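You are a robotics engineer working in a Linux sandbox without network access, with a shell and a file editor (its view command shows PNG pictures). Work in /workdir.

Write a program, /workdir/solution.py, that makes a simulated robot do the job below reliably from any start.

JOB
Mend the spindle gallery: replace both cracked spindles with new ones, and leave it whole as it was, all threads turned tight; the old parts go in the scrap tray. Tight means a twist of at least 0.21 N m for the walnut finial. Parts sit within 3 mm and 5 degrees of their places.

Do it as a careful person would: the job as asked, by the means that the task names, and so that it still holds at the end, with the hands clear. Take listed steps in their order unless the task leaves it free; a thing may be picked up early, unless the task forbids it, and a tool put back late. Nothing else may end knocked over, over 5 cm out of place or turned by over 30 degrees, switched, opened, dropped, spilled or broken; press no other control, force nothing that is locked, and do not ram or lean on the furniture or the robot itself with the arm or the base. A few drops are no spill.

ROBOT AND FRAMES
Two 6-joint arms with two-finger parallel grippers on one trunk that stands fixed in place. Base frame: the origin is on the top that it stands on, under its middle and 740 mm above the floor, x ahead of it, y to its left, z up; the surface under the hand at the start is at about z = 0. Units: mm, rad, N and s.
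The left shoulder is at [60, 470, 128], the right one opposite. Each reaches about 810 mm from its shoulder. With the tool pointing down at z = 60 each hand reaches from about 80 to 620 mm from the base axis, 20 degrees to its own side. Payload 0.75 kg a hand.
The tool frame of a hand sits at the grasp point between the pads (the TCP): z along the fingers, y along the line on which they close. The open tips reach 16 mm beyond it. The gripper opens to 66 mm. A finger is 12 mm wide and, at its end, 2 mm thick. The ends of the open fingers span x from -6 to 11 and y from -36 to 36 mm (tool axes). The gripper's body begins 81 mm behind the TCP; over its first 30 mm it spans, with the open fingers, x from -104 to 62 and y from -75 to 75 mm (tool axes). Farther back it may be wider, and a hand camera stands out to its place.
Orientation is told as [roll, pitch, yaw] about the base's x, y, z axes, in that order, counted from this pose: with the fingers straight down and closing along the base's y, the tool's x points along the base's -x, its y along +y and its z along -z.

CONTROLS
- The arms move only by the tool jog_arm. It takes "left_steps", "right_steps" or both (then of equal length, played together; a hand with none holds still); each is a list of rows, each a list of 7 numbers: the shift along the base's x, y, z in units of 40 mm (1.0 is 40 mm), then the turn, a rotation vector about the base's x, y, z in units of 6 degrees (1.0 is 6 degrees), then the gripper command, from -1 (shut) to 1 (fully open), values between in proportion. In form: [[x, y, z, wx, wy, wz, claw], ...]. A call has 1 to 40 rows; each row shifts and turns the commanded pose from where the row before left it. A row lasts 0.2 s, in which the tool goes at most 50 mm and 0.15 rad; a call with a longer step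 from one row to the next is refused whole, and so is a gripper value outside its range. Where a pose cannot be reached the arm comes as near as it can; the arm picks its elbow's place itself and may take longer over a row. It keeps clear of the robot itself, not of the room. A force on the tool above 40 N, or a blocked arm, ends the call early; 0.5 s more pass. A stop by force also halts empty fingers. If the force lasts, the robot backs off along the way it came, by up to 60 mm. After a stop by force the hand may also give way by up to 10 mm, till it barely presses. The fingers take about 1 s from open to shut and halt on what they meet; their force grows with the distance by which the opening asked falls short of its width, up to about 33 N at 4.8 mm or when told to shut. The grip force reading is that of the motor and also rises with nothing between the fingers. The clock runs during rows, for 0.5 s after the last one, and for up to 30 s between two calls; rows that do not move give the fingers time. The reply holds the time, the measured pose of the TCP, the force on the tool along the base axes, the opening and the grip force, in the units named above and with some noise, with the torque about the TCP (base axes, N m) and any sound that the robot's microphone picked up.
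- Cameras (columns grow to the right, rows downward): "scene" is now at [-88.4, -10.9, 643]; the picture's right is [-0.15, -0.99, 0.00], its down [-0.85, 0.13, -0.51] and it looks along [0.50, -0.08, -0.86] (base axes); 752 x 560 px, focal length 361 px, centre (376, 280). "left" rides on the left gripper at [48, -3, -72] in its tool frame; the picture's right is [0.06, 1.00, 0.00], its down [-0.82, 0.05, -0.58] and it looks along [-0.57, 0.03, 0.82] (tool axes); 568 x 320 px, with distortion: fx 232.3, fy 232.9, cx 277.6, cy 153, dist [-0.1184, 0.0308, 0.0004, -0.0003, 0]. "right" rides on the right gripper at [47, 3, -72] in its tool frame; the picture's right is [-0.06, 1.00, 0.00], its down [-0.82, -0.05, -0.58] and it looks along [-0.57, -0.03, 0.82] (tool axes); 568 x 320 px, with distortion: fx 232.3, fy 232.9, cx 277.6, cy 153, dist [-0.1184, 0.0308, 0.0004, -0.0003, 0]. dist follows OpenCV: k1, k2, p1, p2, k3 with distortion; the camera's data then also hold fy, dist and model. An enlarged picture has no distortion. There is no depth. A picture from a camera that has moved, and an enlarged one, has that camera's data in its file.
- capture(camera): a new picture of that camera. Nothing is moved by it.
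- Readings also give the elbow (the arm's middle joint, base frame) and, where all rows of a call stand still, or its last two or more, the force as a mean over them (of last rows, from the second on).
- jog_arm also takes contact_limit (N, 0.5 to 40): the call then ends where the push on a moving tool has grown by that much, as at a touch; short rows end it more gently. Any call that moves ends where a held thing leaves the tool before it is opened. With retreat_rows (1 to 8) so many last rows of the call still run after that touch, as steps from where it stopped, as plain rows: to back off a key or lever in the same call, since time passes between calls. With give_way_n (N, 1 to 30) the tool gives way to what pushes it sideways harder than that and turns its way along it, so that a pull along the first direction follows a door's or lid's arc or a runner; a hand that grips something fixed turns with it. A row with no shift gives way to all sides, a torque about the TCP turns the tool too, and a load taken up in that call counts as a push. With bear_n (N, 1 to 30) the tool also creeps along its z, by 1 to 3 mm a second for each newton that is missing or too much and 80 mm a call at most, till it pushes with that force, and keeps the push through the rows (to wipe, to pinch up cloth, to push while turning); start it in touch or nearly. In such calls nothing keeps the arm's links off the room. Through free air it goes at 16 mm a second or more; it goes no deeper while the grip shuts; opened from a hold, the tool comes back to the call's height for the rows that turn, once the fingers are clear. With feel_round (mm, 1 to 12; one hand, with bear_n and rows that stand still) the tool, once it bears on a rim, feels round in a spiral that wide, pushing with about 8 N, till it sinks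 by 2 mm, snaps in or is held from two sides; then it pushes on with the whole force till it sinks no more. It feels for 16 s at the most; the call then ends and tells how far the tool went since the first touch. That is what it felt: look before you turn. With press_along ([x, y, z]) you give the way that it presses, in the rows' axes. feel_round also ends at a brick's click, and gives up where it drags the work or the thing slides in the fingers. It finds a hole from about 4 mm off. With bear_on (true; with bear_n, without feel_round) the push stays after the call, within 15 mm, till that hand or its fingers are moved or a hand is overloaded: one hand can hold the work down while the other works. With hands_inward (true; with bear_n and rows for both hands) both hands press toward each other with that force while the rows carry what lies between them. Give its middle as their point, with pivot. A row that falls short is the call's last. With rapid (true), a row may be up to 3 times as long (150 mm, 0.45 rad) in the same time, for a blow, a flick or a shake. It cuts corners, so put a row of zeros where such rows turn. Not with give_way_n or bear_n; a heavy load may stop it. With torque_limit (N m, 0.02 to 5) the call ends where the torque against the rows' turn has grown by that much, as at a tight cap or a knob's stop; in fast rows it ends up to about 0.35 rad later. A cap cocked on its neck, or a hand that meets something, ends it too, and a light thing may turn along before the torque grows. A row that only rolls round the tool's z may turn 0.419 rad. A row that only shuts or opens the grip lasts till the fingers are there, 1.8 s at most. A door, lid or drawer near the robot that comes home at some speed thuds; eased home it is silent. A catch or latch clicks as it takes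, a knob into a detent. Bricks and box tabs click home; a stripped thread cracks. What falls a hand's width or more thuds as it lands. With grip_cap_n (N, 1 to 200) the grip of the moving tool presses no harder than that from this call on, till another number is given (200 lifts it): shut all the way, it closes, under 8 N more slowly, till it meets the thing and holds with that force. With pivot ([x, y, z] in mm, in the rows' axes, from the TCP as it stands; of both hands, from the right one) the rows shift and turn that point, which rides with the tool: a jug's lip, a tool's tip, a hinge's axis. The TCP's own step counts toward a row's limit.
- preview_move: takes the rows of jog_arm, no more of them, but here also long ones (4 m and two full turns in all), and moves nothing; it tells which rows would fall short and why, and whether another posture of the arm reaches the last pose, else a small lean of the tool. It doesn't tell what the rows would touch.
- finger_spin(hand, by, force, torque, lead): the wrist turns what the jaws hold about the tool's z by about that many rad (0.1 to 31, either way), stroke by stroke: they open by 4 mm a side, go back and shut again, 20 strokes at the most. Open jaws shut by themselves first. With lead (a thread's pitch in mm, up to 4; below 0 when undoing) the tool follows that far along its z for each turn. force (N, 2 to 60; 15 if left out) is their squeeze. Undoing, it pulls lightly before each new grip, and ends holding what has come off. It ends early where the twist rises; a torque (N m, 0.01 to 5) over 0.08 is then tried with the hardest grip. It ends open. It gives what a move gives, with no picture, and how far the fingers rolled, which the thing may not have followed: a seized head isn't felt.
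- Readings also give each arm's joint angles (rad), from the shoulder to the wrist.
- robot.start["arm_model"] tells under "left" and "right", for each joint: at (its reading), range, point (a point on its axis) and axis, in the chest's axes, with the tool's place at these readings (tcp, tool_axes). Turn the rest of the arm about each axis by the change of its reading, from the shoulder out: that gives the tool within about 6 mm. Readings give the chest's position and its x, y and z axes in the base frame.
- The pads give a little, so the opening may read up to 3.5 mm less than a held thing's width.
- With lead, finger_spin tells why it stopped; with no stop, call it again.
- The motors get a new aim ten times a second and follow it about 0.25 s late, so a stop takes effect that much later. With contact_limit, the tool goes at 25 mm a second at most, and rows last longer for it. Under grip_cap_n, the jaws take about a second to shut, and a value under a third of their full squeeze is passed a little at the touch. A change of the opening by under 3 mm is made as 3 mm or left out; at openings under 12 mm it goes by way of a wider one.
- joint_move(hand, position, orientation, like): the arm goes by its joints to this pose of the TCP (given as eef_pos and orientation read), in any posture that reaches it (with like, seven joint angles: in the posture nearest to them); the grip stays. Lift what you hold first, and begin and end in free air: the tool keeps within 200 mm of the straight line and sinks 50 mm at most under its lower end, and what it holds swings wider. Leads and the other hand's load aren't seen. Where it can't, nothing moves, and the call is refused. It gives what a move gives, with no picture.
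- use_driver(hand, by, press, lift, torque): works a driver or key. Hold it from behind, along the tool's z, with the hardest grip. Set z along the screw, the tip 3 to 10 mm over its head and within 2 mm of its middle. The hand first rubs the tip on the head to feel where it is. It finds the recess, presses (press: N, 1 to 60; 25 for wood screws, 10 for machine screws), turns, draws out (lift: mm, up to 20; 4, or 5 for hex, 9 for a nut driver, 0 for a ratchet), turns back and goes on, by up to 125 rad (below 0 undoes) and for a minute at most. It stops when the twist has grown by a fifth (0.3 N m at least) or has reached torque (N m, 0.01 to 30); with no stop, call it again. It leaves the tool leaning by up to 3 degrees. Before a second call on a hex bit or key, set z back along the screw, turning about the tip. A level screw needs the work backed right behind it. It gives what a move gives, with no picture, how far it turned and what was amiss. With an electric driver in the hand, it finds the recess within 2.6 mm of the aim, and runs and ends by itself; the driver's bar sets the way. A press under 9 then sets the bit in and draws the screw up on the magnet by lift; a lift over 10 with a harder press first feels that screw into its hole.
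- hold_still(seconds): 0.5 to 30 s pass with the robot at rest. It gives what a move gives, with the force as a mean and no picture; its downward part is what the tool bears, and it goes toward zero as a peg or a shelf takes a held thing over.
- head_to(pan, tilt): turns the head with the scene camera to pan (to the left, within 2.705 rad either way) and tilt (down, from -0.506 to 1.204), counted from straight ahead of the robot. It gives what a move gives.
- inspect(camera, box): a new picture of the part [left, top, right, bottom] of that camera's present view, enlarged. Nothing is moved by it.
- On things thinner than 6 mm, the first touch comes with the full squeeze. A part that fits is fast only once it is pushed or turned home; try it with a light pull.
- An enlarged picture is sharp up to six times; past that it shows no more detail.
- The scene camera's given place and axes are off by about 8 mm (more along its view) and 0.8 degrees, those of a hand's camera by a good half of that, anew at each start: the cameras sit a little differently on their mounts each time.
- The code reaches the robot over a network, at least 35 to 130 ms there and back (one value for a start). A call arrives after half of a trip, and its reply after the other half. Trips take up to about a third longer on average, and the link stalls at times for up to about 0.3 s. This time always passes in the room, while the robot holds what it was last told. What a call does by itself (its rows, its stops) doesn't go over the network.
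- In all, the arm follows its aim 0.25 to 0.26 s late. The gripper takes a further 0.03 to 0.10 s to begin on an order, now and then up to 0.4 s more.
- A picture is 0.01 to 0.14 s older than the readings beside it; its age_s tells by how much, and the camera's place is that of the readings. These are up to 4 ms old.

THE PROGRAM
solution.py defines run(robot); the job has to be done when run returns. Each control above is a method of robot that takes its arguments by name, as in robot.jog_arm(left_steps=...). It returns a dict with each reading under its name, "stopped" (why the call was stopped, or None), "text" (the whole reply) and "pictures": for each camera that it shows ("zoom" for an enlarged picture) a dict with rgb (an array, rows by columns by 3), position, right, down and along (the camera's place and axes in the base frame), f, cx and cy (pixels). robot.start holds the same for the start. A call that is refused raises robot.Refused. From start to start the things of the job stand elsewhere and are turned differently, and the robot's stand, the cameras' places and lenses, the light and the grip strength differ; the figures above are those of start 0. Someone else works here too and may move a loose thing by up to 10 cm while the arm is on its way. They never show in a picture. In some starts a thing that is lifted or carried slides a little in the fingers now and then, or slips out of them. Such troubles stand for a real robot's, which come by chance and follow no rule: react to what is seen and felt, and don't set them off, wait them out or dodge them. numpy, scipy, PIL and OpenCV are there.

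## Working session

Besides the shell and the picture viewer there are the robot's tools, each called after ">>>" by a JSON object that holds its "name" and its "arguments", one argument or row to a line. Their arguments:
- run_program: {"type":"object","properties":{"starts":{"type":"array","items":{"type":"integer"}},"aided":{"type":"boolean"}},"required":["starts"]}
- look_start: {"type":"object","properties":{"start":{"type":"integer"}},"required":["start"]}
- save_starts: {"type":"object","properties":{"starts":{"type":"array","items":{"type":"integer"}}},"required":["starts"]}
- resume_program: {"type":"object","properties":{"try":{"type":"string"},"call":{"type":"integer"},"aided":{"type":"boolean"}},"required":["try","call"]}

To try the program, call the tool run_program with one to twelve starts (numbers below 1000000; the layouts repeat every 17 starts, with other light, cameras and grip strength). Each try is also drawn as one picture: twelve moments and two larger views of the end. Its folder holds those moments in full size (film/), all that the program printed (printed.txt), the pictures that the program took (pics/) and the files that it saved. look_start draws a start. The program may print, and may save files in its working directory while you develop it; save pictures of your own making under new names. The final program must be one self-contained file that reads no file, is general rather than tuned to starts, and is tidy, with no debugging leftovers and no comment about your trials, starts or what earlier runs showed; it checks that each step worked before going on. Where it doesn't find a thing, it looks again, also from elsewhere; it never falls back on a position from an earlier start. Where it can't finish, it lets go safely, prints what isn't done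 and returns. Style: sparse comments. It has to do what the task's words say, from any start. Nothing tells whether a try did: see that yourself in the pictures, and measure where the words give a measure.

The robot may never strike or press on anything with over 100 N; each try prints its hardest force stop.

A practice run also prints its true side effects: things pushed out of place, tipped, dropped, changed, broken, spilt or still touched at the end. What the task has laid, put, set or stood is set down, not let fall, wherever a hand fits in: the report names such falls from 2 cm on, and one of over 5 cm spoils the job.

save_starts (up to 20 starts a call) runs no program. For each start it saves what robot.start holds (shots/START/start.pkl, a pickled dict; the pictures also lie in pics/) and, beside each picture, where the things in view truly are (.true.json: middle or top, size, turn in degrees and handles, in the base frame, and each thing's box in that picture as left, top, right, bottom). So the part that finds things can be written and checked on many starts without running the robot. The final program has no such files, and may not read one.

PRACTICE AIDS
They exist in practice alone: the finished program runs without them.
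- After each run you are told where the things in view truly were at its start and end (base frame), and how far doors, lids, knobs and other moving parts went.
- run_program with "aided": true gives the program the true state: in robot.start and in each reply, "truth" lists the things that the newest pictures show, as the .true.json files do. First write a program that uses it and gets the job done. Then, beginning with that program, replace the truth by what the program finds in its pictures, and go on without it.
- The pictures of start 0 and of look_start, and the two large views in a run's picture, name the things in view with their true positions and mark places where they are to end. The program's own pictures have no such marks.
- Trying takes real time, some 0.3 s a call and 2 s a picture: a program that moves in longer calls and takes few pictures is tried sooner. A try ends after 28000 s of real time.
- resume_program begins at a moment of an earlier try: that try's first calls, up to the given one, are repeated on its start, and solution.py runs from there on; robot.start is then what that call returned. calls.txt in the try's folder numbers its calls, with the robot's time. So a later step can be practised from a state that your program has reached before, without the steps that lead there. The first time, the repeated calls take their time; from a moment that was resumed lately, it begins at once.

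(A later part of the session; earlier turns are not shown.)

>>> {"name": "run_program", "arguments": {
  "starts": [4001,4002,4003,4004,4005,4006,4007,4008,4009,4010,4011,4012]
}}

```text
start 4001: the program ran to its end; ended at 1047 s after 490 calls; force stops 0; side effects: none; picture: runs/064_start4001/film.png
truly, at the start (base frame, mm): oak rail base middle [241.0, -19.0, 77.0], turned -57.0 degrees; oak spindle middle [172.0, 87.0, 78.0], turned -57.0 degrees; oak spindle middle [164.0, 265.0, 70.0], turned -67.0 degrees; oak spindle middle [218.0, 16.0, 78.0], turned -57.0 degrees; oak spindle middle [184.0, 219.0, 70.0], turned -67.0 degrees; oak spindle middle [287.0, -89.0, 78.0], turned -57.0 degrees; oak spindle middle [311.0, -124.0, 78.0], turned -57.0 degrees; oak handrail middle [241.0, -19.0, 135.0], turned -57.0 degrees; walnut finial middle [241.0, -19.0, 161.0], turned -57.0 degrees; cracked spindle middle [195.0, 51.0, 78.0], turned -57.0 degrees; cracked spindle middle [264.0, -54.0, 78.0], turned -57.0 degrees; scrap tray top [215.0, -306.0, 4.0], turned -79.0 degrees; spindle holder middle [237.0, 270.0, 11.0], turned -67.0 degrees; scrap tray middle [215.0, -306.0, 15.0], turned -79.0 degrees; leaflet middle [575.0, 121.0, 133.0], turned -102.0 degrees
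truly, at the end (base frame, mm): oak rail base middle [244.0, -13.0, 77.0], turned -58.0 degrees; oak spindle middle [178.0, 95.0, 78.0], turned -58.0 degrees; oak spindle middle [266.0, -49.0, 78.0], turned -62.0 degrees; oak spindle middle [222.0, 23.0, 78.0], turned -58.0 degrees; oak spindle middle [200.0, 59.0, 78.0], turned -70.0 degrees; oak spindle middle [288.0, -84.0, 78.0], turned -59.0 degrees; oak spindle middle [310.0, -120.0, 78.0], turned -58.0 degrees; oak handrail middle [244.0, -13.0, 135.0], turned -58.0 degrees; walnut finial middle [244.0, -13.0, 161.0], turned -81.0 degrees; cracked spindle middle [221.0, -332.0, 13.0], turned -78.0 degrees; cracked spindle middle [211.0, -289.0, 13.0], turned -79.0 degrees; scrap tray top [215.0, -306.0, 4.0], turned -79.0 degrees; walnut brace middle [333.0, 575.0, 18.0], turned -90.0 degrees; walnut brace middle [295.0, 575.0, 18.0], turned -90.0 degrees; walnut brace middle [371.0, 575.0, 18.0], turned -90.0 degrees; walnut brace middle [257.0, 575.0, 18.0], turned -90.0 degrees

start 4002: the program ran to its end; ended at 1021 s after 465 calls; force stops 0; side effects: none; picture: runs/064_start4002/film.png
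truly, at the start (base frame, mm): oak rail base middle [375.0, 41.0, 77.0], turned -120.0 degrees; oak spindle middle [437.0, 150.0, 78.0], turned -120.0 degrees; oak spindle middle [197.0, 309.0, 70.0], turned -54.0 degrees; oak spindle middle [396.0, 77.0, 78.0], turned -120.0 degrees; oak spindle middle [227.0, 269.0, 70.0], turned -54.0 degrees; oak spindle middle [333.0, -32.0, 78.0], turned -120.0 degrees; oak spindle middle [313.0, -69.0, 78.0], turned -120.0 degrees; oak handrail middle [375.0, 41.0, 135.0], turned -120.0 degrees; walnut finial middle [375.0, 41.0, 161.0], turned -120.0 degrees; cracked spindle middle [416.0, 114.0, 78.0], turned -120.0 degrees; cracked spindle middle [354.0, 4.0, 78.0], turned -120.0 degrees; scrap tray top [291.0, -245.0, 4.0], turned 53.0 degrees; scrap tray middle [291.0, -245.0, 15.0], turned 53.0 degrees; spindle holder middle [268.0, 330.0, 11.0], turned -54.0 degrees; leaflet middle [617.0, 8.0, 133.0], turned -87.0 degrees
truly, at the end (base frame, mm): oak rail base middle [373.0, 49.0, 77.0], turned -120.0 degrees; oak spindle middle [436.0, 158.0, 78.0], turned -120.0 degrees; oak spindle middle [353.0, 13.0, 78.0], turned -89.0 degrees; oak spindle middle [394.0, 85.0, 78.0], turned -120.0 degrees; oak spindle middle [415.0, 122.0, 78.0], turned -79.0 degrees; oak spindle middle [332.0, -24.0, 78.0], turned -120.0 degrees; oak spindle middle [311.0, -61.0, 78.0], turned -120.0 degrees; oak handrail middle [373.0, 49.0, 135.0], turned -120.0 degrees; walnut finial middle [373.0, 49.0, 161.0], turned -101.0 degrees; cracked spindle middle [299.0, -236.0, 13.0], turned 53.0 degrees; cracked spindle middle [283.0, -259.0, 13.0], turned 53.0 degrees; scrap tray top [291.0, -245.0, 4.0], turned 53.0 degrees; spindle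 holder middle [267.0, 330.0, 11.0], turned -54.0 degrees; walnut brace middle [333.0, 575.0, 18.0], turned -90.0 degrees; walnut brace middle [295.0, 575.0, 18.0], turned -90.0 degrees; walnut brace middle [371.0, 575.0, 18.0], turned -90.0 degrees

start 4003: the program ran to its end; ended at 995 s after 455 calls; force stops 0; side effects: none; picture: runs/064_start4003/film.png
truly, at the start (base frame, mm): oak rail base middle [305.0, 18.0, 77.0], turned -107.0 degrees; oak spindle middle [343.0, 138.0, 78.0], turned -107.0 degrees; oak spindle middle [337.0, 361.0, 70.0], turned -122.0 degrees; oak spindle middle [318.0, 58.0, 78.0], turned -107.0 degrees; oak spindle middle [311.0, 318.0, 70.0], turned -122.0 degrees; oak spindle middle [280.0, -62.0, 78.0], turned -107.0 degrees; oak spindle middle [268.0, -102.0, 78.0], turned -107.0 degrees; oak handrail middle [305.0, 18.0, 135.0], turned -107.0 degrees; walnut finial middle [305.0, 18.0, 161.0], turned -107.0 degrees; cracked spindle middle [330.0, 98.0, 78.0], turned -107.0 degrees; cracked spindle middle [293.0, -22.0, 78.0], turned -107.0 degrees; scrap tray top [317.0, -309.0, 4.0], turned -116.0 degrees; spindle holder middle [382.0, 303.0, 11.0], turned -122.0 degrees; scrap tray middle [317.0, -309.0, 15.0], turned -116.0 degrees; leaflet middle [626.0, -54.0, 133.0], turned -89.0 degrees
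truly, at the end (base frame, mm): oak rail base middle [300.0, 29.0, 77.0], turned -109.0 degrees; oak spindle middle [340.0, 148.0, 78.0], turned -108.0 degrees; oak spindle middle [287.0, -11.0, 78.0], turned -171.0 degrees; oak spindle middle [313.0, 69.0, 78.0], turned -108.0 degrees; oak spindle middle [327.0, 109.0, 78.0], turned -163.0 degrees; oak spindle middle [273.0, -50.0, 78.0], turned -108.0 degrees; oak spindle middle [260.0, -90.0, 78.0], turned -109.0 degrees; oak handrail middle [300.0, 29.0, 135.0], turned -109.0 degrees; walnut finial middle [300.0, 29.0, 161.0], turned 167.0 degrees; cracked spindle middle [335.0, -278.0, 13.0], turned 64.0 degrees; cracked spindle middle [312.0, -324.0, 13.0], turned 64.0 degrees; scrap tray top [317.0, -309.0, 4.0], turned -116.0 degrees; walnut brace middle [333.0, 575.0, 18.0], turned -90.0 degrees; walnut brace middle [295.0, 575.0, 18.0], turned -90.0 degrees; scrap tray middle [317.0, -309.0, 15.0], turned -116.0 degrees; walnut brace middle [371.0, 575.0, 18.0], turned -90.0 degrees

start 4004: the program ran to its end; ended at 1047 s after 480 calls; force stops 0; side effects: none; picture: runs/064_start4004/film.png
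truly, at the start (base frame, mm): oak rail base middle [322.0, -38.0, 77.0], turned -50.0 degrees; oak spindle middle [241.0, 59.0, 78.0], turned -50.0 degrees; oak spindle middle [242.0, 259.0, 70.0], turned -107.0 degrees; oak spindle middle [295.0, -5.0, 78.0], turned -50.0 degrees; oak spindle middle [227.0, 212.0, 70.0], turned -107.0 degrees; oak spindle middle [376.0, -102.0, 78.0], turned -50.0 degrees; oak spindle middle [402.0, -135.0, 78.0], turned -50.0 degrees; oak handrail middle [322.0, -38.0, 135.0], turned -50.0 degrees; walnut finial middle [322.0, -38.0, 161.0], turned -50.0 degrees; cracked spindle middle [268.0, 27.0, 78.0], turned -50.0 degrees; cracked spindle middle [349.0, -70.0, 78.0], turned -50.0 degrees; scrap tray top [218.0, -316.0, 4.0], turned -123.0 degrees; spindle holder middle [300.0, 215.0, 11.0], turned -107.0 degrees; scrap tray middle [218.0, -316.0, 15.0], turned -123.0 degrees; leaflet middle [612.0, -28.0, 133.0], turned -95.0 degrees; walnut brace middle [257.0, 475.0, 18.0], turned -90.0 degrees
truly, at the end (base frame, mm): oak rail base middle [313.0, -45.0, 77.0], turned -54.0 degrees; oak spindle middle [239.0, 57.0, 78.0], turned -54.0 degrees; oak spindle middle [338.0, -79.0, 78.0], turned -91.0 degrees; oak spindle middle [288.0, -11.0, 78.0], turned -54.0 degrees; oak spindle middle [263.0, 23.0, 78.0], turned -95.0 degrees; oak spindle middle [362.0, -113.0, 78.0], turned -54.0 degrees; oak spindle middle [387.0, -147.0, 78.0], turned -54.0 degrees; oak handrail middle [313.0, -45.0, 135.0], turned -54.0 degrees; walnut finial middle [313.0, -45.0, 161.0], turned -17.0 degrees; cracked spindle middle [232.0, -292.0, 13.0], turned -123.0 degrees; cracked spindle middle [210.0, -330.0, 13.0], turned -122.0 degrees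; scrap tray top [218.0, -316.0, 4.0], turned -123.0 degrees; walnut brace middle [333.0, 475.0, 18.0], turned -90.0 degrees; walnut brace middle [295.0, 475.0, 18.0], turned -90.0 degrees; walnut brace middle [371.0, 475.0, 18.0], turned -90.0 degrees; walnut brace middle [257.0, 475.0, 18.0], turned -90.0 degrees

start 4005: the program ran to its end; ended at 944 s after 446 calls; force stops 0; side effects: none; picture: runs/064_start4005/film.png
truly, at the start (base frame, mm): oak rail base middle [278.0, -21.0, 77.0], turned -111.0 degrees; oak spindle middle [322.0, 97.0, 78.0], turned -111.0 degrees; oak spindle middle [130.0, 240.0, 70.0], turned -76.0 degrees; oak spindle middle [293.0, 18.0, 78.0], turned -111.0 degrees; oak spindle middle [142.0, 191.0, 70.0], turned -76.0 degrees; oak spindle middle [249.0, -100.0, 78.0], turned -111.0 degrees; oak spindle middle [234.0, -139.0, 78.0], turned -111.0 degrees; oak handrail middle [278.0, -21.0, 135.0], turned -111.0 degrees; walnut finial middle [278.0, -21.0, 161.0], turned -111.0 degrees; cracked spindle middle [308.0, 57.0, 78.0], turned -111.0 degrees; cracked spindle middle [264.0, -61.0, 78.0], turned -111.0 degrees; scrap tray top [194.0, -283.0, 4.0], turned -106.0 degrees; leaflet middle [502.0, 106.0, 133.0], turned -93.0 degrees; spindle holder middle [203.0, 233.0, 11.0], turned -76.0 degrees; scrap tray middle [194.0, -283.0, 15.0], turned -106.0 degrees
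truly, at the end (base frame, mm): oak rail base middle [270.0, -29.0, 77.0], turned -112.0 degrees; oak spindle middle [317.0, 88.0, 78.0], turned -112.0 degrees; oak spindle middle [301.0, 49.0, 78.0], turned -78.0 degrees; oak spindle middle [285.0, 10.0, 78.0], turned -112.0 degrees; oak spindle middle [254.0, -67.0, 78.0], turned -97.0 degrees; oak spindle middle [238.0, -106.0, 78.0], turned -112.0 degrees; oak spindle middle [223.0, -145.0, 78.0], turned -112.0 degrees; oak handrail middle [270.0, -28.0, 135.0], turned -112.0 degrees; walnut finial middle [270.0, -29.0, 161.0], turned -179.0 degrees; cracked spindle middle [204.0, -251.0, 13.0], turned 74.0 degrees; cracked spindle middle [191.0, -296.0, 13.0], turned -105.0 degrees; scrap tray top [194.0, -283.0, 4.0], turned -105.0 degrees; walnut brace middle [295.0, 575.0, 18.0], turned -90.0 degrees; walnut brace middle [333.0, 575.0, 18.0], turned -90.0 degrees; walnut brace middle [257.0, 575.0, 18.0], turned -90.0 degrees; walnut brace middle [371.0, 575.0, 18.0], turned -90.0 degrees

start 4006: the program ran to its end; ended at 909 s after 418 calls; force stops 0; side effects: none; picture: runs/064_start4006/film.png
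truly, at the start (base frame, mm): oak rail base middle [193.0, -35.0, 77.0], turned -110.0 degrees; oak spindle middle [237.0, 83.0, 78.0], turned -110.0 degrees; oak spindle middle [215.0, 290.0, 70.0], turned -54.0 degrees; oak spindle middle [208.0, 4.0, 78.0], turned -110.0 degrees; oak spindle middle [244.0, 249.0, 70.0], turned -54.0 degrees; oak spindle middle [164.0, -114.0, 78.0], turned -110.0 degrees; oak spindle middle [149.0, -153.0, 78.0], turned -110.0 degrees; oak handrail middle [193.0, -35.0, 135.0], turned -110.0 degrees; walnut finial middle [193.0, -35.0, 161.0], turned -110.0 degrees; cracked spindle middle [222.0, 44.0, 78.0], turned -110.0 degrees; cracked spindle middle [178.0, -74.0, 78.0], turned -110.0 degrees; scrap tray top [283.0, -315.0, 4.0], turned -57.0 degrees; leaflet middle [550.0, 91.0, 133.0], turned -99.0 degrees; scrap tray middle [283.0, -315.0, 15.0], turned -57.0 degrees; spindle holder middle [285.0, 310.0, 11.0], turned -54.0 degrees
truly, at the end (base frame, mm): oak rail base middle [187.0, -43.0, 77.0], turned -112.0 degrees; oak spindle middle [234.0, 74.0, 78.0], turned -112.0 degrees; oak spindle middle [172.0, -82.0, 78.0], turned -123.0 degrees; oak spindle middle [203.0, -4.0, 78.0], turned -112.0 degrees; oak spindle middle [219.0, 35.0, 78.0], turned -81.0 degrees; oak spindle middle [156.0, -121.0, 78.0], turned -112.0 degrees; oak spindle middle [141.0, -160.0, 78.0], turned -112.0 degrees; oak handrail middle [188.0, -43.0, 135.0], turned -112.0 degrees; walnut finial middle [187.0, -43.0, 161.0], turned -120.0 degrees; cracked spindle middle [295.0, -334.0, 13.0], turned 124.0 degrees; cracked spindle middle [276.0, -304.0, 13.0], turned -58.0 degrees; scrap tray top [283.0, -315.0, 4.0], turned -57.0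 degrees; walnut brace middle [321.0, 575.0, 18.0], turned -90.0 degrees; spindle holder middle [285.0, 310.0, 11.0], turned -54.0 degrees; walnut brace middle [283.0, 575.0, 18.0], turned -90.0 degrees; scrap tray middle [283.0, -315.0, 15.0], turned -57.0 degrees

start 4007: the program ran to its end; ended at 1038 s after 469 calls; force stops 1, the hardest at 42 N; side effects: none; picture: runs/064_start4007/film.png
truly, at the start (base frame, mm): oak rail base middle [352.0, 71.0, 77.0], turned -135.0 degrees; oak spindle middle [441.0, 160.0, 78.0], turned -135.0 degrees; oak spindle middle [186.0, 379.0, 70.0], turned -123.0 degrees; oak spindle middle [381.0, 101.0, 78.0], turned -135.0 degrees; oak spindle middle [159.0, 337.0, 70.0], turned -123.0 degrees; oak spindle middle [292.0, 12.0, 78.0], turned -135.0 degrees; oak spindle middle [263.0, -18.0, 78.0], turned -135.0 degrees; oak handrail middle [352.0, 71.0, 135.0], turned -135.0 degrees; walnut finial middle [352.0, 71.0, 161.0], turned -135.0 degrees; cracked spindle middle [411.0, 130.0, 78.0], turned -135.0 degrees; cracked spindle middle [322.0, 41.0, 78.0], turned -135.0 degrees; scrap tray top [155.0, -196.0, 4.0], turned -59.0 degrees; spindle holder middle [230.0, 320.0, 11.0], turned -123.0 degrees; walnut brace middle [371.0, 575.0, 18.0], turned -90.0 degrees; walnut brace middle [333.0, 575.0, 18.0], turned -90.0 degrees; walnut brace middle [295.0, 575.0, 18.0], turned -90.0 degrees
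truly, at the end (base frame, mm): oak rail base middle [352.0, 73.0, 77.0], turned -137.0 degrees; oak spindle middle [444.0, 159.0, 78.0], turned -135.0 degrees; oak spindle middle [322.0, 44.0, 78.0], turned -129.0 degrees; oak spindle middle [383.0, 101.0, 78.0], turned -137.0 degrees; oak spindle middle [414.0, 130.0, 78.0], turned -68.0 degrees; oak spindle middle [291.0, 15.0, 78.0], turned -136.0 degrees; oak spindle middle [261.0, -14.0, 78.0], turned -136.0 degrees; oak handrail middle [352.0, 73.0, 135.0], turned -137.0 degrees; walnut finial middle [352.0, 73.0, 161.0], turned -97.0 degrees; cracked spindle middle [163.0, -209.0, 13.0], turned 121.0 degrees; cracked spindle middle [149.0, -185.0, 13.0], turned -59.0 degrees; scrap tray top [155.0, -196.0, 4.0], turned -59.0 degrees; walnut brace middle [333.0, 575.0, 18.0], turned -90.0 degrees; walnut brace middle [295.0, 575.0, 18.0], turned -90.0 degrees; walnut brace middle [371.0, 575.0, 18.0], turned -90.0 degrees; walnut brace middle [257.0, 575.0, 18.0], turned -90.0 degrees
TROUBLE 339 pick_up Trouble('the left hand was stopped: stopped in row 7 (left hand): the force on the tool pa

start 4008: the program ran to its end; ended at 953 s after 427 calls; force stops 0; side effects: none; picture: runs/064_start4008/film.png
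truly, at the start (base frame, mm): oak rail base middle [236.0, 65.0, 77.0], turned -162.0 degrees; oak spindle middle [356.0, 103.0, 78.0], turned -162.0 degrees; oak spindle middle [319.0, 358.0, 70.0], turned -107.0 degrees; oak spindle middle [276.0, 77.0, 78.0], turned -162.0 degrees; oak spindle middle [305.0, 310.0, 70.0], turned -107.0 degrees; oak spindle middle [116.0, 26.0, 78.0], turned -162.0 degrees; oak handrail middle [236.0, 65.0, 135.0], turned -162.0 degrees; walnut finial middle [236.0, 65.0, 161.0], turned -162.0 degrees; cracked spindle middle [316.0, 90.0, 78.0], turned -162.0 degrees; scrap tray top [268.0, -332.0, 4.0], turned -72.0 degrees; spindle holder middle [378.0, 314.0, 11.0], turned -107.0 degrees; scrap tray middle [268.0, -332.0, 15.0], turned -72.0 degrees; walnut brace middle [295.0, 575.0, 18.0], turned -90.0 degrees; walnut brace middle [333.0, 575.0, 18.0], turned -90.0 degrees; walnut brace middle [257.0, 575.0, 18.0], turned -90.0 degrees; walnut brace middle [371.0, 575.0, 18.0], turned -90.0 degrees
truly, at the end (base frame, mm): oak rail base middle [241.0, 80.0, 77.0], turned -177.0 degrees; oak spindle middle [366.0, 87.0, 78.0], turned -177.0 degrees; oak spindle middle [199.0, 77.0, 78.0], turned 141.0 degrees; oak spindle middle [283.0, 82.0, 78.0], turned -177.0 degrees; oak spindle middle [325.0, 85.0, 78.0], turned -114.0 degrees; oak spindle middle [157.0, 75.0, 78.0], turned -177.0 degrees; oak spindle middle [115.0, 73.0, 78.0], turned -177.0 degrees; oak handrail middle [241.0, 80.0, 135.0], turned -177.0 degrees; walnut finial middle [241.0, 80.0, 161.0], turned 131.0 degrees; cracked spindle middle [261.0, -315.0, 13.0], turned 108.0 degrees; cracked spindle middle [271.0, -344.0, 13.0], turned 109.0 degrees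; scrap tray top [268.0, -332.0, 4.0], turned -72.0 degrees; scrap tray middle [268.0, -332.0, 15.0], turned -72.0 degrees; walnut brace middle [295.0, 575.0, 18.0], turned -90.0 degrees; walnut brace middle [333.0, 575.0, 18.0], turned -90.0 degrees; walnut brace middle [257.0, 575.0, 18.0], turned -90.0 degrees
TROUBLE 313 pick_up Trouble('the finial is not where it was')

start 4009: the program ran to its end; ended at 998 s after 448 calls; force stops 0; side effects: none; picture: runs/064_start4009/film.png
truly, at the start (base frame, mm): oak rail base middle [185.0, 26.0, 77.0], turned -61.0 degrees; oak spindle middle [124.0, 136.0, 78.0], turned -61.0 degrees; oak spindle middle [229.0, 367.0, 70.0], turned -119.0 degrees; oak spindle middle [165.0, 63.0, 78.0], turned -61.0 degrees; oak spindle middle [205.0, 324.0, 70.0], turned -119.0 degrees; oak spindle middle [226.0, -47.0, 78.0], turned -61.0 degrees; oak spindle middle [247.0, -84.0, 78.0], turned -61.0 degrees; oak handrail middle [185.0, 26.0, 135.0], turned -61.0 degrees; walnut finial middle [185.0, 26.0, 161.0], turned -61.0 degrees; cracked spindle middle [144.0, 100.0, 78.0], turned -61.0 degrees; cracked spindle middle [206.0, -10.0, 78.0], turned -61.0 degrees; scrap tray top [303.0, -334.0, 4.0], turned -98.0 degrees; spindle holder middle [277.0, 312.0, 11.0], turned -119.0 degrees; leaflet middle [560.0, -12.0, 133.0], turned -79.0 degrees; scrap tray middle [303.0, -334.0, 15.0], turned -98.0 degrees
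truly, at the end (base frame, mm): oak rail base middle [185.0, 37.0, 77.0], turned -61.0 degrees; oak spindle middle [124.0, 147.0, 78.0], turned -61.0 degrees; oak spindle middle [144.0, 110.0, 78.0], turned 71.0 degrees; oak spindle middle [164.0, 74.0, 78.0], turned -61.0 degrees; oak spindle middle [205.0, 0.0, 78.0], turned -132.0 degrees; oak spindle middle [225.0, -37.0, 78.0], turned -61.0 degrees; oak spindle middle [246.0, -73.0, 78.0], turned -61.0 degrees; oak handrail middle [185.0, 37.0, 135.0], turned -61.0 degrees; walnut finial middle [185.0, 37.0, 161.0], turned 24.0 degrees; cracked spindle middle [300.0, -354.0, 13.0], turned -98.0 degrees; cracked spindle middle [306.0, -321.0, 13.0], turned -98.0 degrees; scrap tray top [303.0, -334.0, 4.0], turned -98.0 degrees; scrap tray middle [303.0, -334.0, 15.0], turned -98.0 degrees; walnut brace middle [333.0, 575.0, 18.0], turned -90.0 degrees; walnut brace middle [295.0, 575.0, 18.0], turned -90.0 degrees; spindle holder middle [277.0, 312.0, 11.0], turned -119.0 degrees

start 4010: the program ran to its end; ended at 1098 s after 519 calls; force stops 0; side effects: none; picture: runs/064_start4010/film.png
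truly, at the start (base frame, mm): oak rail base middle [418.0, 9.0, 77.0], turned -71.0 degrees; oak spindle middle [377.0, 128.0, 78.0], turned -71.0 degrees; oak spindle middle [186.0, 267.0, 70.0], turned -62.0 degrees; oak spindle middle [404.0, 49.0, 78.0], turned -71.0 degrees; oak spindle middle [209.0, 222.0, 70.0], turned -62.0 degrees; oak spindle middle [445.0, -70.0, 78.0], turned -71.0 degrees; oak spindle middle [459.0, -110.0, 78.0], turned -71.0 degrees; oak handrail middle [418.0, 9.0, 135.0], turned -71.0 degrees; walnut finial middle [418.0, 9.0, 161.0], turned -71.0 degrees; cracked spindle middle [391.0, 89.0, 78.0], turned -71.0 degrees; cracked spindle middle [431.0, -30.0, 78.0], turned -71.0 degrees; scrap tray top [348.0, -312.0, 4.0], turned -76.0 degrees; spindle holder middle [259.0, 276.0, 11.0], turned -62.0 degrees; scrap tray middle [348.0, -312.0, 15.0], turned -76.0 degrees; leaflet middle [632.0, 58.0, 133.0], turned -89.0 degrees
truly, at the end (base frame, mm): oak rail base middle [411.0, 28.0, 77.0], turned -73.0 degrees; oak spindle middle [373.0, 149.0, 78.0], turned -73.0 degrees; oak spindle middle [385.0, 109.0, 78.0], turned -68.0 degrees; oak spindle middle [398.0, 68.0, 78.0], turned -73.0 degrees; oak spindle middle [423.0, -12.0, 78.0], turned -68.0 degrees; oak spindle middle [436.0, -52.0, 78.0], turned -72.0 degrees; oak spindle middle [448.0, -92.0, 78.0], turned -72.0 degrees; oak handrail middle [411.0, 28.0, 135.0], turned -73.0 degrees; walnut finial middle [411.0, 28.0, 161.0], turned 35.0 degrees; cracked spindle middle [353.0, -328.0, 13.0], turned 104.0 degrees; cracked spindle middle [343.0, -291.0, 13.0], turned 105.0 degrees; scrap tray top [348.0, -312.0, 4.0], turned -76.0 degrees; walnut brace middle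 [333.0, 575.0, 18.0], turned -90.0 degrees; walnut brace middle [295.0, 575.0, 18.0], turned -90.0 degrees; scrap tray middle [348.0, -312.0, 15.0], turned -76.0 degrees; walnut brace middle [371.0, 575.0, 18.0], turned -90.0 degrees

start 4011: the program ran to its end; ended at 1041 s after 513 calls; force stops 0; side effects: none; picture: runs/064_start4011/film.png
truly, at the start (base frame, mm): oak rail base middle [198.0, 6.0, 77.0], turned -62.0 degrees; oak spindle middle [138.0, 117.0, 78.0], turned -62.0 degrees; oak spindle middle [248.0, 274.0, 70.0], turned -98.0 degrees; oak spindle middle [178.0, 43.0, 78.0], turned -62.0 degrees; oak spindle middle [241.0, 225.0, 70.0], turned -98.0 degrees; oak spindle middle [237.0, -68.0, 78.0], turned -62.0 degrees; oak spindle middle [257.0, -105.0, 78.0], turned -62.0 degrees; oak handrail middle [198.0, 6.0, 135.0], turned -62.0 degrees; walnut finial middle [198.0, 6.0, 161.0], turned -62.0 degrees; cracked spindle middle [158.0, 80.0, 78.0], turned -62.0 degrees; cracked spindle middle [218.0, -31.0, 78.0], turned -62.0 degrees; scrap tray top [222.0, -311.0, 4.0], turned -113.0 degrees; spindle holder middle [313.0, 240.0, 11.0], turned -98.0 degrees; scrap tray middle [222.0, -311.0, 15.0], turned -113.0 degrees; leaflet middle [579.0, -7.0, 133.0], turned -88.0 degrees
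truly, at the end (base frame, mm): oak rail base middle [202.0, 13.0, 77.0], turned -66.0 degrees; oak spindle middle [151.0, 128.0, 78.0], turned -67.0 degrees; oak spindle middle [219.0, -26.0, 78.0], turned -171.0 degrees; oak spindle middle [185.0, 51.0, 78.0], turned -67.0 degrees; oak spindle middle [168.0, 90.0, 78.0], turned -173.0 degrees; oak spindle middle [236.0, -64.0, 78.0], turned -66.0 degrees; oak spindle middle [253.0, -103.0, 78.0], turned -67.0 degrees; oak handrail middle [202.0, 13.0, 135.0], turned -66.0 degrees; walnut finial middle [202.0, 13.0, 161.0], turned 131.0 degrees; cracked spindle middle [214.0, -331.0, 13.0], turned -112.0 degrees; cracked spindle middle [225.0, -305.0, 13.0], turned -113.0 degrees; scrap tray top [222.0, -311.0, 4.0], turned -113.0 degrees; walnut brace middle [333.0, 575.0, 18.0], turned -90.0 degrees; walnut brace middle [295.0, 575.0, 18.0], turned -90.0 degrees; walnut brace middle [371.0, 575.0, 18.0], turned -90.0 degrees; walnut brace middle [257.0, 575.0, 18.0], turned -90.0 degrees

start 4012: the program ran to its end; ended at 904 s after 417 calls; force stops 0; side effects: none; picture: runs/064_start4012/film.png
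truly, at the start (base frame, mm): oak rail base middle [258.0, -34.0, 77.0], turned -51.0 degrees; oak spindle middle [178.0, 64.0, 78.0], turned -51.0 degrees; oak spindle middle [205.0, 232.0, 70.0], turned -90.0 degrees; oak spindle middle [231.0, -1.0, 78.0], turned -51.0 degrees; oak spindle middle [205.0, 182.0, 70.0], turned -90.0 degrees; oak spindle middle [311.0, -99.0, 78.0], turned -51.0 degrees; oak spindle middle [337.0, -132.0, 78.0], turned -51.0 degrees; oak handrail middle [258.0, -34.0, 135.0], turned -51.0 degrees; walnut finial middle [258.0, -34.0, 161.0], turned -51.0 degrees; cracked spindle middle [205.0, 31.0, 78.0], turned -51.0 degrees; cracked spindle middle [284.0, -66.0, 78.0], turned -51.0 degrees; scrap tray top [319.0, -339.0, 4.0], turned -102.0 degrees; spindle holder middle [274.0, 207.0, 11.0], turned -90.0 degrees; scrap tray middle [319.0, -339.0, 15.0], turned -102.0 degrees; leaflet middle [571.0, 58.0, 133.0], turned -106.0 degrees
truly, at the end (base frame, mm): oak rail base middle [250.0, -48.0, 77.0], turned -52.0 degrees; oak spindle middle [173.0, 52.0, 78.0], turned -53.0 degrees; oak spindle middle [276.0, -81.0, 78.0], turned -80.0 degrees; oak spindle middle [224.0, -14.0, 78.0], turned -52.0 degrees; oak spindle middle [199.0, 19.0, 78.0], turned -92.0 degrees; oak spindle middle [301.0, -114.0, 78.0], turned -52.0 degrees; oak spindle middle [327.0, -147.0, 78.0], turned -52.0 degrees; oak handrail middle [250.0, -47.0, 135.0], turned -52.0 degrees; walnut finial middle [250.0, -48.0, 161.0], turned -35.0 degrees; cracked spindle middle [325.0, -315.0, 13.0], turned -102.0 degrees; cracked spindle middle [317.0, -354.0, 13.0], turned -102.0 degrees; scrap tray top [319.0, -339.0, 4.0], turned -102.0 degrees;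 scrap tray middle [319.0, -339.0, 15.0], turned -102.0 degrees; walnut brace middle [333.0, 575.0, 18.0], turned -90.0 degrees; walnut brace middle [295.0, 575.0, 18.0], turned -90.0 degrees; walnut brace middle [371.0, 575.0, 18.0], turned -90.0 degrees
```

```bash
cd /workdir && ls runs/064_start4007 | head -30; grep -n "^==\|TROUBLE\|Trouble" runs/064_start4007/log.txt | head -60; echo; grep -n "^==\|TROUBLE\|Trouble" runs/064_start4008/log.txt | head -60; cat dev/hooks.py
```

```text
calls.txt
ck_000_take_stock.pkl
ck_005_survey.pkl
ck_010_unscrew.pkl
ck_092_set_finial_aside.pkl
ck_107_take_rail.pkl
ck_118_put_aside.pkl
ck_131_find_cracked.pkl
ck_133_pull.pkl
ck_143_pass_on.pkl
ck_157_scrap.pkl
ck_166_pull.pkl
ck_176_pass_on.pkl
ck_190_scrap.pkl
ck_199_take_spare.pkl
ck_212_insert.pkl
ck_237_take_spare.pkl
ck_246_insert.pkl
ck_290_take_rail.pkl
ck_301_seat_rail.pkl
ck_330_pick_up.pkl
ck_339_take_stock.pkl
ck_345_pick_up.pkl
ck_355_start_thread.pkl
ck_366_screw_down.pkl
ck_446_put_back.pkl
ck_467_check_result.pkl
film
film.png
fit001_0.jpg
274:Trouble: the left hand was stopped: stopped in row 7 (left hand): the force on the tool passed its limit at 42 N (the readings are from after the stop); the commanded pose is now the measured one
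275:TROUBLE 339 pick_up Trouble('the left hand was stopped: stopped in row 7 (left hand): the force on the tool passed its limit at 42 N (the readings are from after the stop); the commanded pose is now the measured one')
293:    raise Trouble(f"the {self.side} hand was stopped: {stopped}")
294:<run_path>.Trouble: the left hand was stopped: stopped in row 7 (left hand): the force on the tool passed its limit at 42 N (the readings are from after the stop); the commanded pose is now the measured one

259:Trouble: the finial is not where it was
260:TROUBLE 313 pick_up Trouble('the finial is not where it was')
275:    raise Trouble(f"the {thing.name} is not where it was")
276:<run_path>.Trouble: the finial is not where it was


# ---- development hooks
import pickle, time
np.set_printoptions(precision=2, suppress=True, linewidth=220)
import builtins, os, traceback
QUIET=[os.getcwd().find('/workdir/dev')<0]
def say(*a): builtins.print(*a); print(*a) if QUIET[0] else None
def print(*a):
    if QUIET[0]:
        with open('log.txt','a') as f: builtins.print(*a,file=f)
    else: builtins.print(*a)
_N=[0]; _T0=time.process_time()
def _draw(view,things,blockers):
    im=view.rgb.copy(); im[view.blind]=im[view.blind]*0.7+np.array([0,0,60]); sc=1.5 if im.shape[1]<700 else 1.14
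    im=cv2.resize(im,None,fx=sc,fy=sc,interpolation=cv2.INTER_CUBIC)
    o=Outline(view,things,blockers,5); uv=view.project(o.placed(o.P)); r,c=o.search(uv,1.0)
    for p,a,b in zip(uv,r,c):
        cv2.circle(im,tuple((((p+.5)*sc-.5)*16).round().astype(int)),12,(0,255,0) if abs(a)<1.2 and b>.25 else (255,0,255),-1,cv2.LINE_AA,4)
    return im
_init=Fit.__init__
def _fit(self,belief,views,things,blockers=(),coarse=True):
    _init(self,belief,views,things,blockers,coarse); _N[0]+=1
    names=sorted({t.name for t in things})
    print('  fit',_N[0],[v.camera.chain()[v.camera.name=='zoom'].name[:5]+'z'*(v.camera.name=='zoom') for v in views],' '.join('%s %d/%.2f'%(n[:7],*self.support(*[t for t in things if t.name==n])) for n in names),'z %.1f'%self.surprise)
    for k,v in enumerate(views):
        im=_draw(v,things,blockers); cv2.putText(im,'%d'%_N[0],(5,22),0,.8,(255,255,0),2); cv2.imwrite('fit%03d_%d.jpg'%(_N[0],k),im[...,::-1])
Fit.__init__=_fit
def _short(r,side):
    return '%s F%s M%s w%.1f g%.0f t%.0f'%(np.array(r[side+'_eef_pos']),np.array(r[side+'_force']),np.array(r[side+'_torque']),r[side+'_width'],r[side+'_finger_force'],r['t'])
class Spy:
    def __init__(self,robot): self._r=robot; self.start=robot.start; self.Refused=robot.Refused; self.n=0; self.truth=robot.start.get('truth')
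    def __getattr__(self,name):
        f=getattr(self._r,name)
        def g(**k):
            r=f(**k); self.n+=1
            if r.get('truth'): self.truth=r['truth']
            opts={a:b for a,b in k.items() if not a.endswith('steps')}
            if name not in('capture','inspect') and ((opts and name!='joint_move') or r['stopped'] or 'out of reach' in r['text'] or 'sound' in r['text'] or 'heard' in r['text']):
                side=k.get('hand') or ('left' if 'left_steps' in k else 'right')
                print(' #%d'%self.n,name,opts,_short(r,side),'|',r['stopped'],'|',[l for l in r['text'].split('\n') if not l.startswith(('stop','left_','right_','t:','chest','head pan','left joints','right joints'))])
            return r
        return g
def truth(robot,*names):
    for t in robot.truth or []:
        if 'centre' in t and any(n in t['name'] for n in names): print('    TRUE',t['name'],t['centre'],t['yaw'],t['tilt'])
def show(n):
    T=n.world; print('    est ',n.name,T[:3,3],'yaw %.1f tilt %.1f'%(yaw_of(T)/DEG,tilt_of(T)/DEG))
import io
class _P(pickle.Pickler):
    def persistent_id(self,o):
        if isinstance(o,Spy): return ('robot',)
        if isinstance(o,type) and globals().get(o.__name__) is o and o.__module__==Spy.__module__: return ('class',o.__name__)
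def _vget(v): return dict(pic=dict(rgb=cv2.imencode('.jpg',v.rgb,[cv2.IMWRITE_JPEG_QUALITY,97,cv2.IMWRITE_JPEG_SAMPLING_FACTOR,cv2.IMWRITE_JPEG_SAMPLING_FACTOR_444])[1],f=v.f[0],fy=v.f[1],cx=v.c[0]+.5,cy=v.c[1]+.5,dist=v.dist),camera=v.camera,blind=np.packbits(v.blind))
def _vset(v,d):
    if 'pic' not in d: return vars(v).update(d)
    v.__init__(dict(d['pic'],rgb=cv2.imdecode(d['pic']['rgb'],1)),d['camera']); v.blind=np.unpackbits(d['blind'])[:v.blind.size].reshape(v.blind.shape)>0
View.__getstate__=_vget; View.__setstate__=_vset
def checkpoint(b,name):
    with open('ck_%s.pkl'%name,'wb') as f: _P(f).dump((b,b.robot.n,_N[0]))
    print('CHECKPOINT',name,'call',b.robot.n)
def resume(robot,path):
    class U(pickle.Unpickler):
        def persistent_load(self,p): return robot if p[0]=='robot' else globals()[p[1]]
    b,robot.n,_N[0]=U(open('/workdir/runs/'+path,'rb')).load(); return b
VERBOSE=[False]
_play=Arm.play
def play(self,path,*a,**k):
    r=_play(self,path,*a,**k)
    if VERBOSE[0]:
        print('      play n%d dq'%len(path),((self.q-path[-1])*1e3).round(1),'dx',(self.forward(self.q)[:3,3]-self.forward(path[-1])[:3,3]).round(1),'bias',(self.bias*1e3).round(1),'fr',self.friction.round(2))
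    return r
Arm.play=play
def staged(b,*stages):
    try:
        for s in stages: s(b)
    except Exception as e:
        checkpoint(b,'crash'); print(traceback.format_exc()); say('FAILED',b.robot.n,repr(e),[l.split()[-1] for l in traceback.format_exc().split('\n') if ', in ' in l][1:])

Hole.facing=1
_resume=resume
def resume(robot,path):
    b=_resume(robot,path)
    if not hasattr(b,'strays'):
        b.strays=[]; b.cracked=getattr(b,"cracked",0) or []; b.home=shifted(b.base.T,-getattr(b,'carried',0)); b.in_doubt=b.done=False; b.tight=getattr(b,'tight',False)
        b.rail.shapes=list(RAIL); b.stud_arm=max(b.arms,key=lambda a:b.upright_reach(a,b.base.at))
        for x,s in list(b.spindles.items()):
            if s in b.spares: b.spindles[x]=b.cracked[[k for k in b.spindles if b.spindles[k] in b.spares+b.cracked].index(x)]
    return b
_resume2=resume
def resume(robot,path):
    b=_resume2(robot,path); b.stand.shapes=list(STAND)
    if not hasattr(b,'first'): b.first=b.plain; b.news=None
    return b
Node.colour='oak'
_resume3=resume
def resume(robot,path):
    b=_resume3(robot,path); b.finial.colour,b.tray.colour,b.leaflet.colour='walnut','red','pale'
    for s in b.cracked: s.colour='weathered'
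    return b
_resume4=resume
def resume(robot,path):
    b=_resume4(robot,path)
    if not hasattr(b,'chosen'): b.chosen,b.shunned=[],[]
    return b
Bench.badly_held=None
_measure=Finder.measure
def measure(self,arm,thing,views):
    if QUIET[0]:
        keep={k:getattr(self,k) for k in('first','plain','news','bare','whole')}; wh=[a.whole for a in self.arms]
        for k in keep: setattr(self,k,None)
        for a in self.arms: a.whole=None
        with open('look_%03d.pkl'%(_N[0]+1),'wb') as f: _P(f).dump((self,arm,thing,views))
        vars(self).update(keep)
        for a,w in zip(self.arms,wh): a.whole=w
    return _measure(self,arm,thing,views)
Finder.measure=measure
Bench.misfit=None
```

View /workdir/runs/064_start4007/film.png

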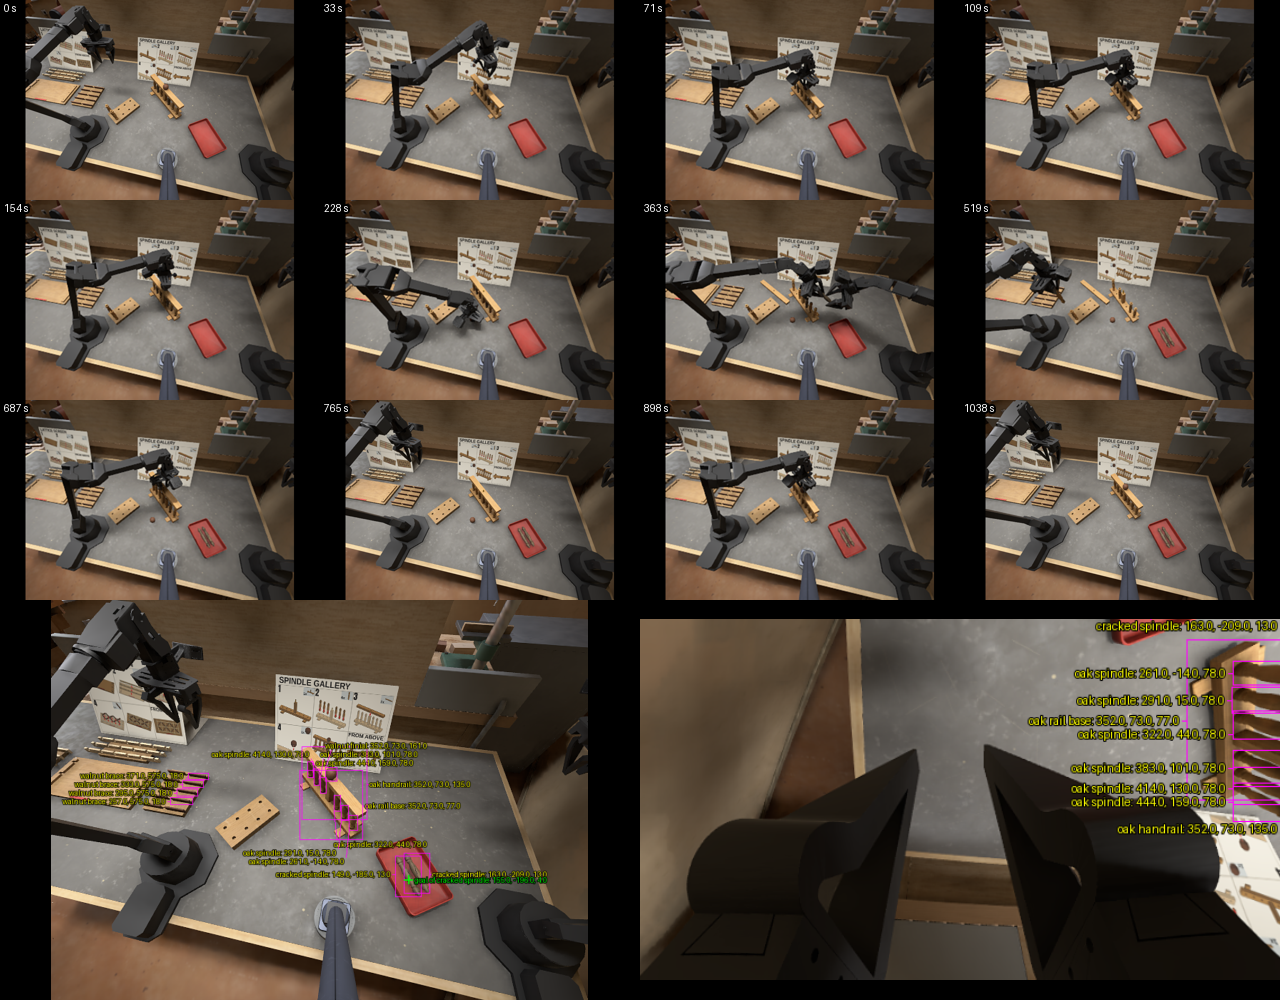

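```bash
cd /workdir && sed -n 255,330p runs/064_start4007/log.txt | cut -c1-260; echo ......; sed -n 240,310p runs/064_start4008/log.txt | cut -c1-260
```

```text
   lower handrail 28.0 0 [-0.02  0.11 30.56] [-0.86 -0.38 21.18] tilt 0.1
  fit 88 ['left ', 'scenez'] gallery 215/0.92 handrai 317/0.98 spindle 303/0.92 z 0.5
   agree 0 gall 215/0.92 hand 317/0.98
  fit 89 ['left ', 'scenez'] gallery 220/0.91 handrai 305/0.98 spindle 260/0.93 z 0.7
   agree 0 gall 220/0.91 hand 305/0.98
   lower handrail 10.0 0 [-0.47 -0.13 12.66] [-0.1  -0.88  5.28] tilt 0.3
  fit 90 ['left ', 'scenez'] gallery 216/0.92 handrai 309/0.99 spindle 225/0.91 z 0.6
   agree 0 gall 216/0.92 hand 309/0.99
   home handrail [-0.3  -0.4   0.24] 0.3347716468435137
STEP pick_up 330
CHECKPOINT 330_pick_up call 330
   pick left finial [ 0.   0.  22.5] [ 0.  0. -1.] lean 0
  fit 91 ['left '] finial 46/1.00 z 0.5
   agree 0 fini 46/1.00
  fit 92 ['left '] finial 72/1.00 z 0.5
   agree 0 fini 72/1.00
  fit 93 ['left '] finial 83/1.00 z 0.5
   agree 0 fini 83/1.00
 #339 jog_arm {} [205.8 109.5  41.5] F[-1.2  0.5  3.6] M[-0.61 -0.6   0.04] w54.9 g0 t747 | stopped in row 7 (left hand): the force on the tool passed its limit at 42 N (the readings are from after the stop); the commanded pose is now the measured one | []
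Trouble: the left hand was stopped: stopped in row 7 (left hand): the force on the tool passed its limit at 42 N (the readings are from after the stop); the commanded pose is now the measured one
TROUBLE 339 pick_up Trouble('the left hand was stopped: stopped in row 7 (left hand): the force on the tool passed its limit at 42 N (the readings are from after the stop); the commanded pose is now the measured one')
Traceback (most recent call last):
  File "solution.py", line 2318, in work
    step(*arguments)
    ~~~~^^^^^^^^^^^^
  File "solution.py", line 2209, in pick_up
    return self.take(arm, part, G, size)
           ~~~~~~~~~^^^^^^^^^^^^^^^^^^^^
  File "solution.py", line 1524, in take
    self.reach_for(arm, part, lambda: part.world @ G, OPENING[part.name], 0.7)
    ~~~~~~~~~~~~~~^^^^^^^^^^^^^^^^^^^^^^^^^^^^^^^^^^^^^^^^^^^^^^^^^^^^^^^^^^^^
  File "solution.py", line 1514, in reach_for
    self.settle(arm, thing, grasp, tolerance)
    ~~~~~~~~~~~^^^^^^^^^^^^^^^^^^^^^^^^^^^^^^
  File "solution.py", line 1497, in settle
    arm.home(goal(), tolerance)
    ~~~~~~~~^^^^^^^^^^^^^^^^^^^
  File "solution.py", line 1011, in home
    raise Trouble(f"the {self.side} hand was stopped: {stopped}")
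<run_path>.Trouble: the left hand was stopped: stopped in row 7 (left hand): the force on the tool passed its limit at 42 N (the readings are from after the stop); the commanded pose is now the measured one

STEP take_stock 339
CHECKPOINT 339_take_stock call 339
  fit 94 ['scene'] gallery 84/0.83 handrai 99/0.93 spindle 140/0.95 z 0.1
  fit 95 ['scene'] holder 148/1.00 z 0.1
  fit 96 ['scene'] scrap t 96/0.98 spindle 89/0.72 z 0.3
  fit 97 ['scene'] leaflet 229/1.00 z 0.2
  fit 98 ['scenez'] finial 56/1.00 z 0.1
STEP pick_up 345
CHECKPOINT 345_pick_up call 345
   pick left finial [ 0.   0.  22.5] [ 0.  0. -1.] lean 0
  fit 99 ['left '] finial 47/1.00 z 0.5
   agree 0 fini 47/1.00
  fit 100 ['left '] finial 71/1.00 z 0.6
   agree 0 fini 71/1.00
  fit 101 ['left '] finial 93/1.00 z 0.4
   agree 0 fini 93/1.00
   miss [ 0.61  0.35 -0.58] [-0.47  0.14  0.79]
   held finial 0.2 [ 0.29  0.87 23.32]
STEP start_thread 355
CHECKPOINT 355_start_thread call 355
  fit 102 ['left '] finial 51/0.98 gallery 52/0.85 handrai 169/0.89 spindle 0/0.00 z 1.9
   agree 0 gall 52/0.85 fini 51/0.98
   held finial 0.3 [ 0.68 -0.15 23.54]
  fit 103 ['left '] finial 52/1.00 gallery 67/0.63 handrai 178/0.90 spindle 146/0.82 z 1.0
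   agree 0 gall 67/0.63 fini 52/1.00
 #365 jog_arm {'torque_limit': 0.2} [333.5  79.6 170.6] F[-3.   3.1  2.4] M[ 0.06 -0.24  0.03] w31.5 g33 t818 | None | []
  fit 104 ['left '] finial 51/0.98 gallery 100/0.73 handrai 249/0.90 spindle 190/0.86 z 0.9
   agree 0 gall 100/0.73 fini 51/0.98
   lower finial 10.0 0 [-0.15  0.08 11.87] [-0.75  0.42  5.07] tilt 0.4
STEP screw_down 366
CHECKPOINT 366_screw_down call 366
  fit 105 ['left '] finial 86/0.93 gallery 65/0.61 handrai 141/0.85 spindle 152/0.81 z 0.4
   agree 0 fini 86/0.93
   miss [-0.6  -0.23  0.46] [-0.6  -0.23  0.46]
 #373 jog_arm {'torque_limit': 0.13} [332.5  79.8 169.9] F[ 0.3 -0.6  6.6] M[ 0.13 -0.09  0.06] w31.5 g33 t836 | None | []
......
  fit 81 ['left ', 'scenez'] gallery 125/0.99 handrai 306/0.90 spindle 50/0.86 z 1.2
   agree 0 gall 125/0.99 hand 306/0.90
   lower handrail 28.0 0 [ 0.35  0.06 30.69] [-0.2   0.08 22.25] tilt 0.1
  fit 82 ['left ', 'scenez'] gallery 119/0.99 handrai 324/0.97 spindle 46/0.87 z 0.5
   agree 0 gall 119/0.99 hand 324/0.97
  fit 83 ['left ', 'scenez'] gallery 138/0.99 handrai 312/0.96 spindle 39/0.87 z 0.5
   agree 0 gall 138/0.99 hand 312/0.96
   lower handrail 10.0 0 [ 0.26 -0.04 13.22] [-0.53  0.18  4.04] tilt 0.2
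  fit 84 ['left ', 'scenez'] gallery 141/0.98 handrai 316/0.98 spindle 38/0.86 z 1.0
   agree 0 gall 141/0.98 hand 316/0.98
   home handrail [-0.15 -0.71  1.12] 0.7010360503712972
STEP pick_up 308
CHECKPOINT 308_pick_up call 308
   pick left finial [ 0.   0.  22.5] [ 0.  0. -1.] lean 0
  fit 85 ['left '] finial 46/1.00 z 0.8
   agree 0 fini 46/1.00
  fit 86 ['left '] finial 0/0.00 z 0.0
  fit 87 ['left '] finial 0/0.00 z 2.5
  fit 88 ['left '] finial 13/0.20 z 2.6
Trouble: the finial is not where it was
TROUBLE 313 pick_up Trouble('the finial is not where it was')
Traceback (most recent call last):
  File "solution.py", line 2318, in work
    step(*arguments)
    ~~~~^^^^^^^^^^^^
  File "solution.py", line 2209, in pick_up
    return self.take(arm, part, G, size)
           ~~~~~~~~~^^^^^^^^^^^^^^^^^^^^
  File "solution.py", line 1524, in take
    self.reach_for(arm, part, lambda: part.world @ G, OPENING[part.name], 0.7)
    ~~~~~~~~~~~~~~^^^^^^^^^^^^^^^^^^^^^^^^^^^^^^^^^^^^^^^^^^^^^^^^^^^^^^^^^^^^
  File "solution.py", line 1512, in reach_for
    self.find(arm, thing)
    ~~~~~~~~~^^^^^^^^^^^^
  File "solution.py", line 1323, in find
    raise Trouble(f"the {thing.name} is not where it was")
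<run_path>.Trouble: the finial is not where it was

STEP take_stock 313
CHECKPOINT 313_take_stock call 313
  fit 89 ['scene'] gallery 80/0.95 handrai 113/1.00 spindle 15/0.79 z 0.1
  fit 90 ['scene'] holder 148/1.00 z 0.3
  fit 91 ['scene'] scrap t 90/0.98 spindle 110/0.94 z 0.4
  fit 92 ['scene'] leaflet 231/0.99 z 0.2
  fit 93 ['scenez'] finial 0/0.00 z 0.0
  fit 94 ['scenez'] finial 0/0.00 z 0.8
  fit 95 ['scenez'] finial 79/1.00 z 1.0
  fit 96 ['scenez'] finial 79/1.00 z 0.1
     guess finial [511.84 388.84  -0.  ] 79 1.00 79
  fit 97 ['scenez'] finial 73/0.76 z 2.0
  fit 98 ['scenez'] finial 75/0.77 z 0.2
     guess finial [511.84 388.84  -0.  ] 75 0.77 79
  fit 99 ['scenez'] finial 57/0.68 z 1.5
  fit 100 ['scenez'] finial 57/0.68 z 0.2
     guess finial [511.84 388.84  -0.  ] 57 0.68 79
  fit 101 ['scenez'] finial 76/0.78 z 1.5
  fit 102 ['scenez'] finial 75/0.77 z 0.2
     guess finial [511.84 388.84  -0.  ] 75 0.77 79
  fit 103 ['scenez'] finial 41/0.58 z 1.2
  fit 104 ['scenez'] finial 45/0.46 z 1.0
  fit 105 ['scenez'] finial 60/0.75 z 1.6
  fit 106 ['scenez'] finial 61/0.76 z 0.1
     guess finial [511.84 388.84  -0.  ] 61 0.76 79
  fit 107 ['scenez'] finial 45/0.69 z 1.6
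  fit 108 ['scenez'] finial 44/0.68 z 0.1
     guess finial [511.84 388.84  -0.  ] 44 0.68 79
  fit 109 ['scenez'] finial 47/0.60 z 1.1
  fit 110 ['scenez'] finial 59/0.74 z 1.6
     guess finial [511.84 388.84  -0.  ] 59 0.74 79
  fit 111 ['scenez'] finial 79/1.00 z 1.2
  fit 112 ['scenez'] finial 80/1.00 z 0.5
```

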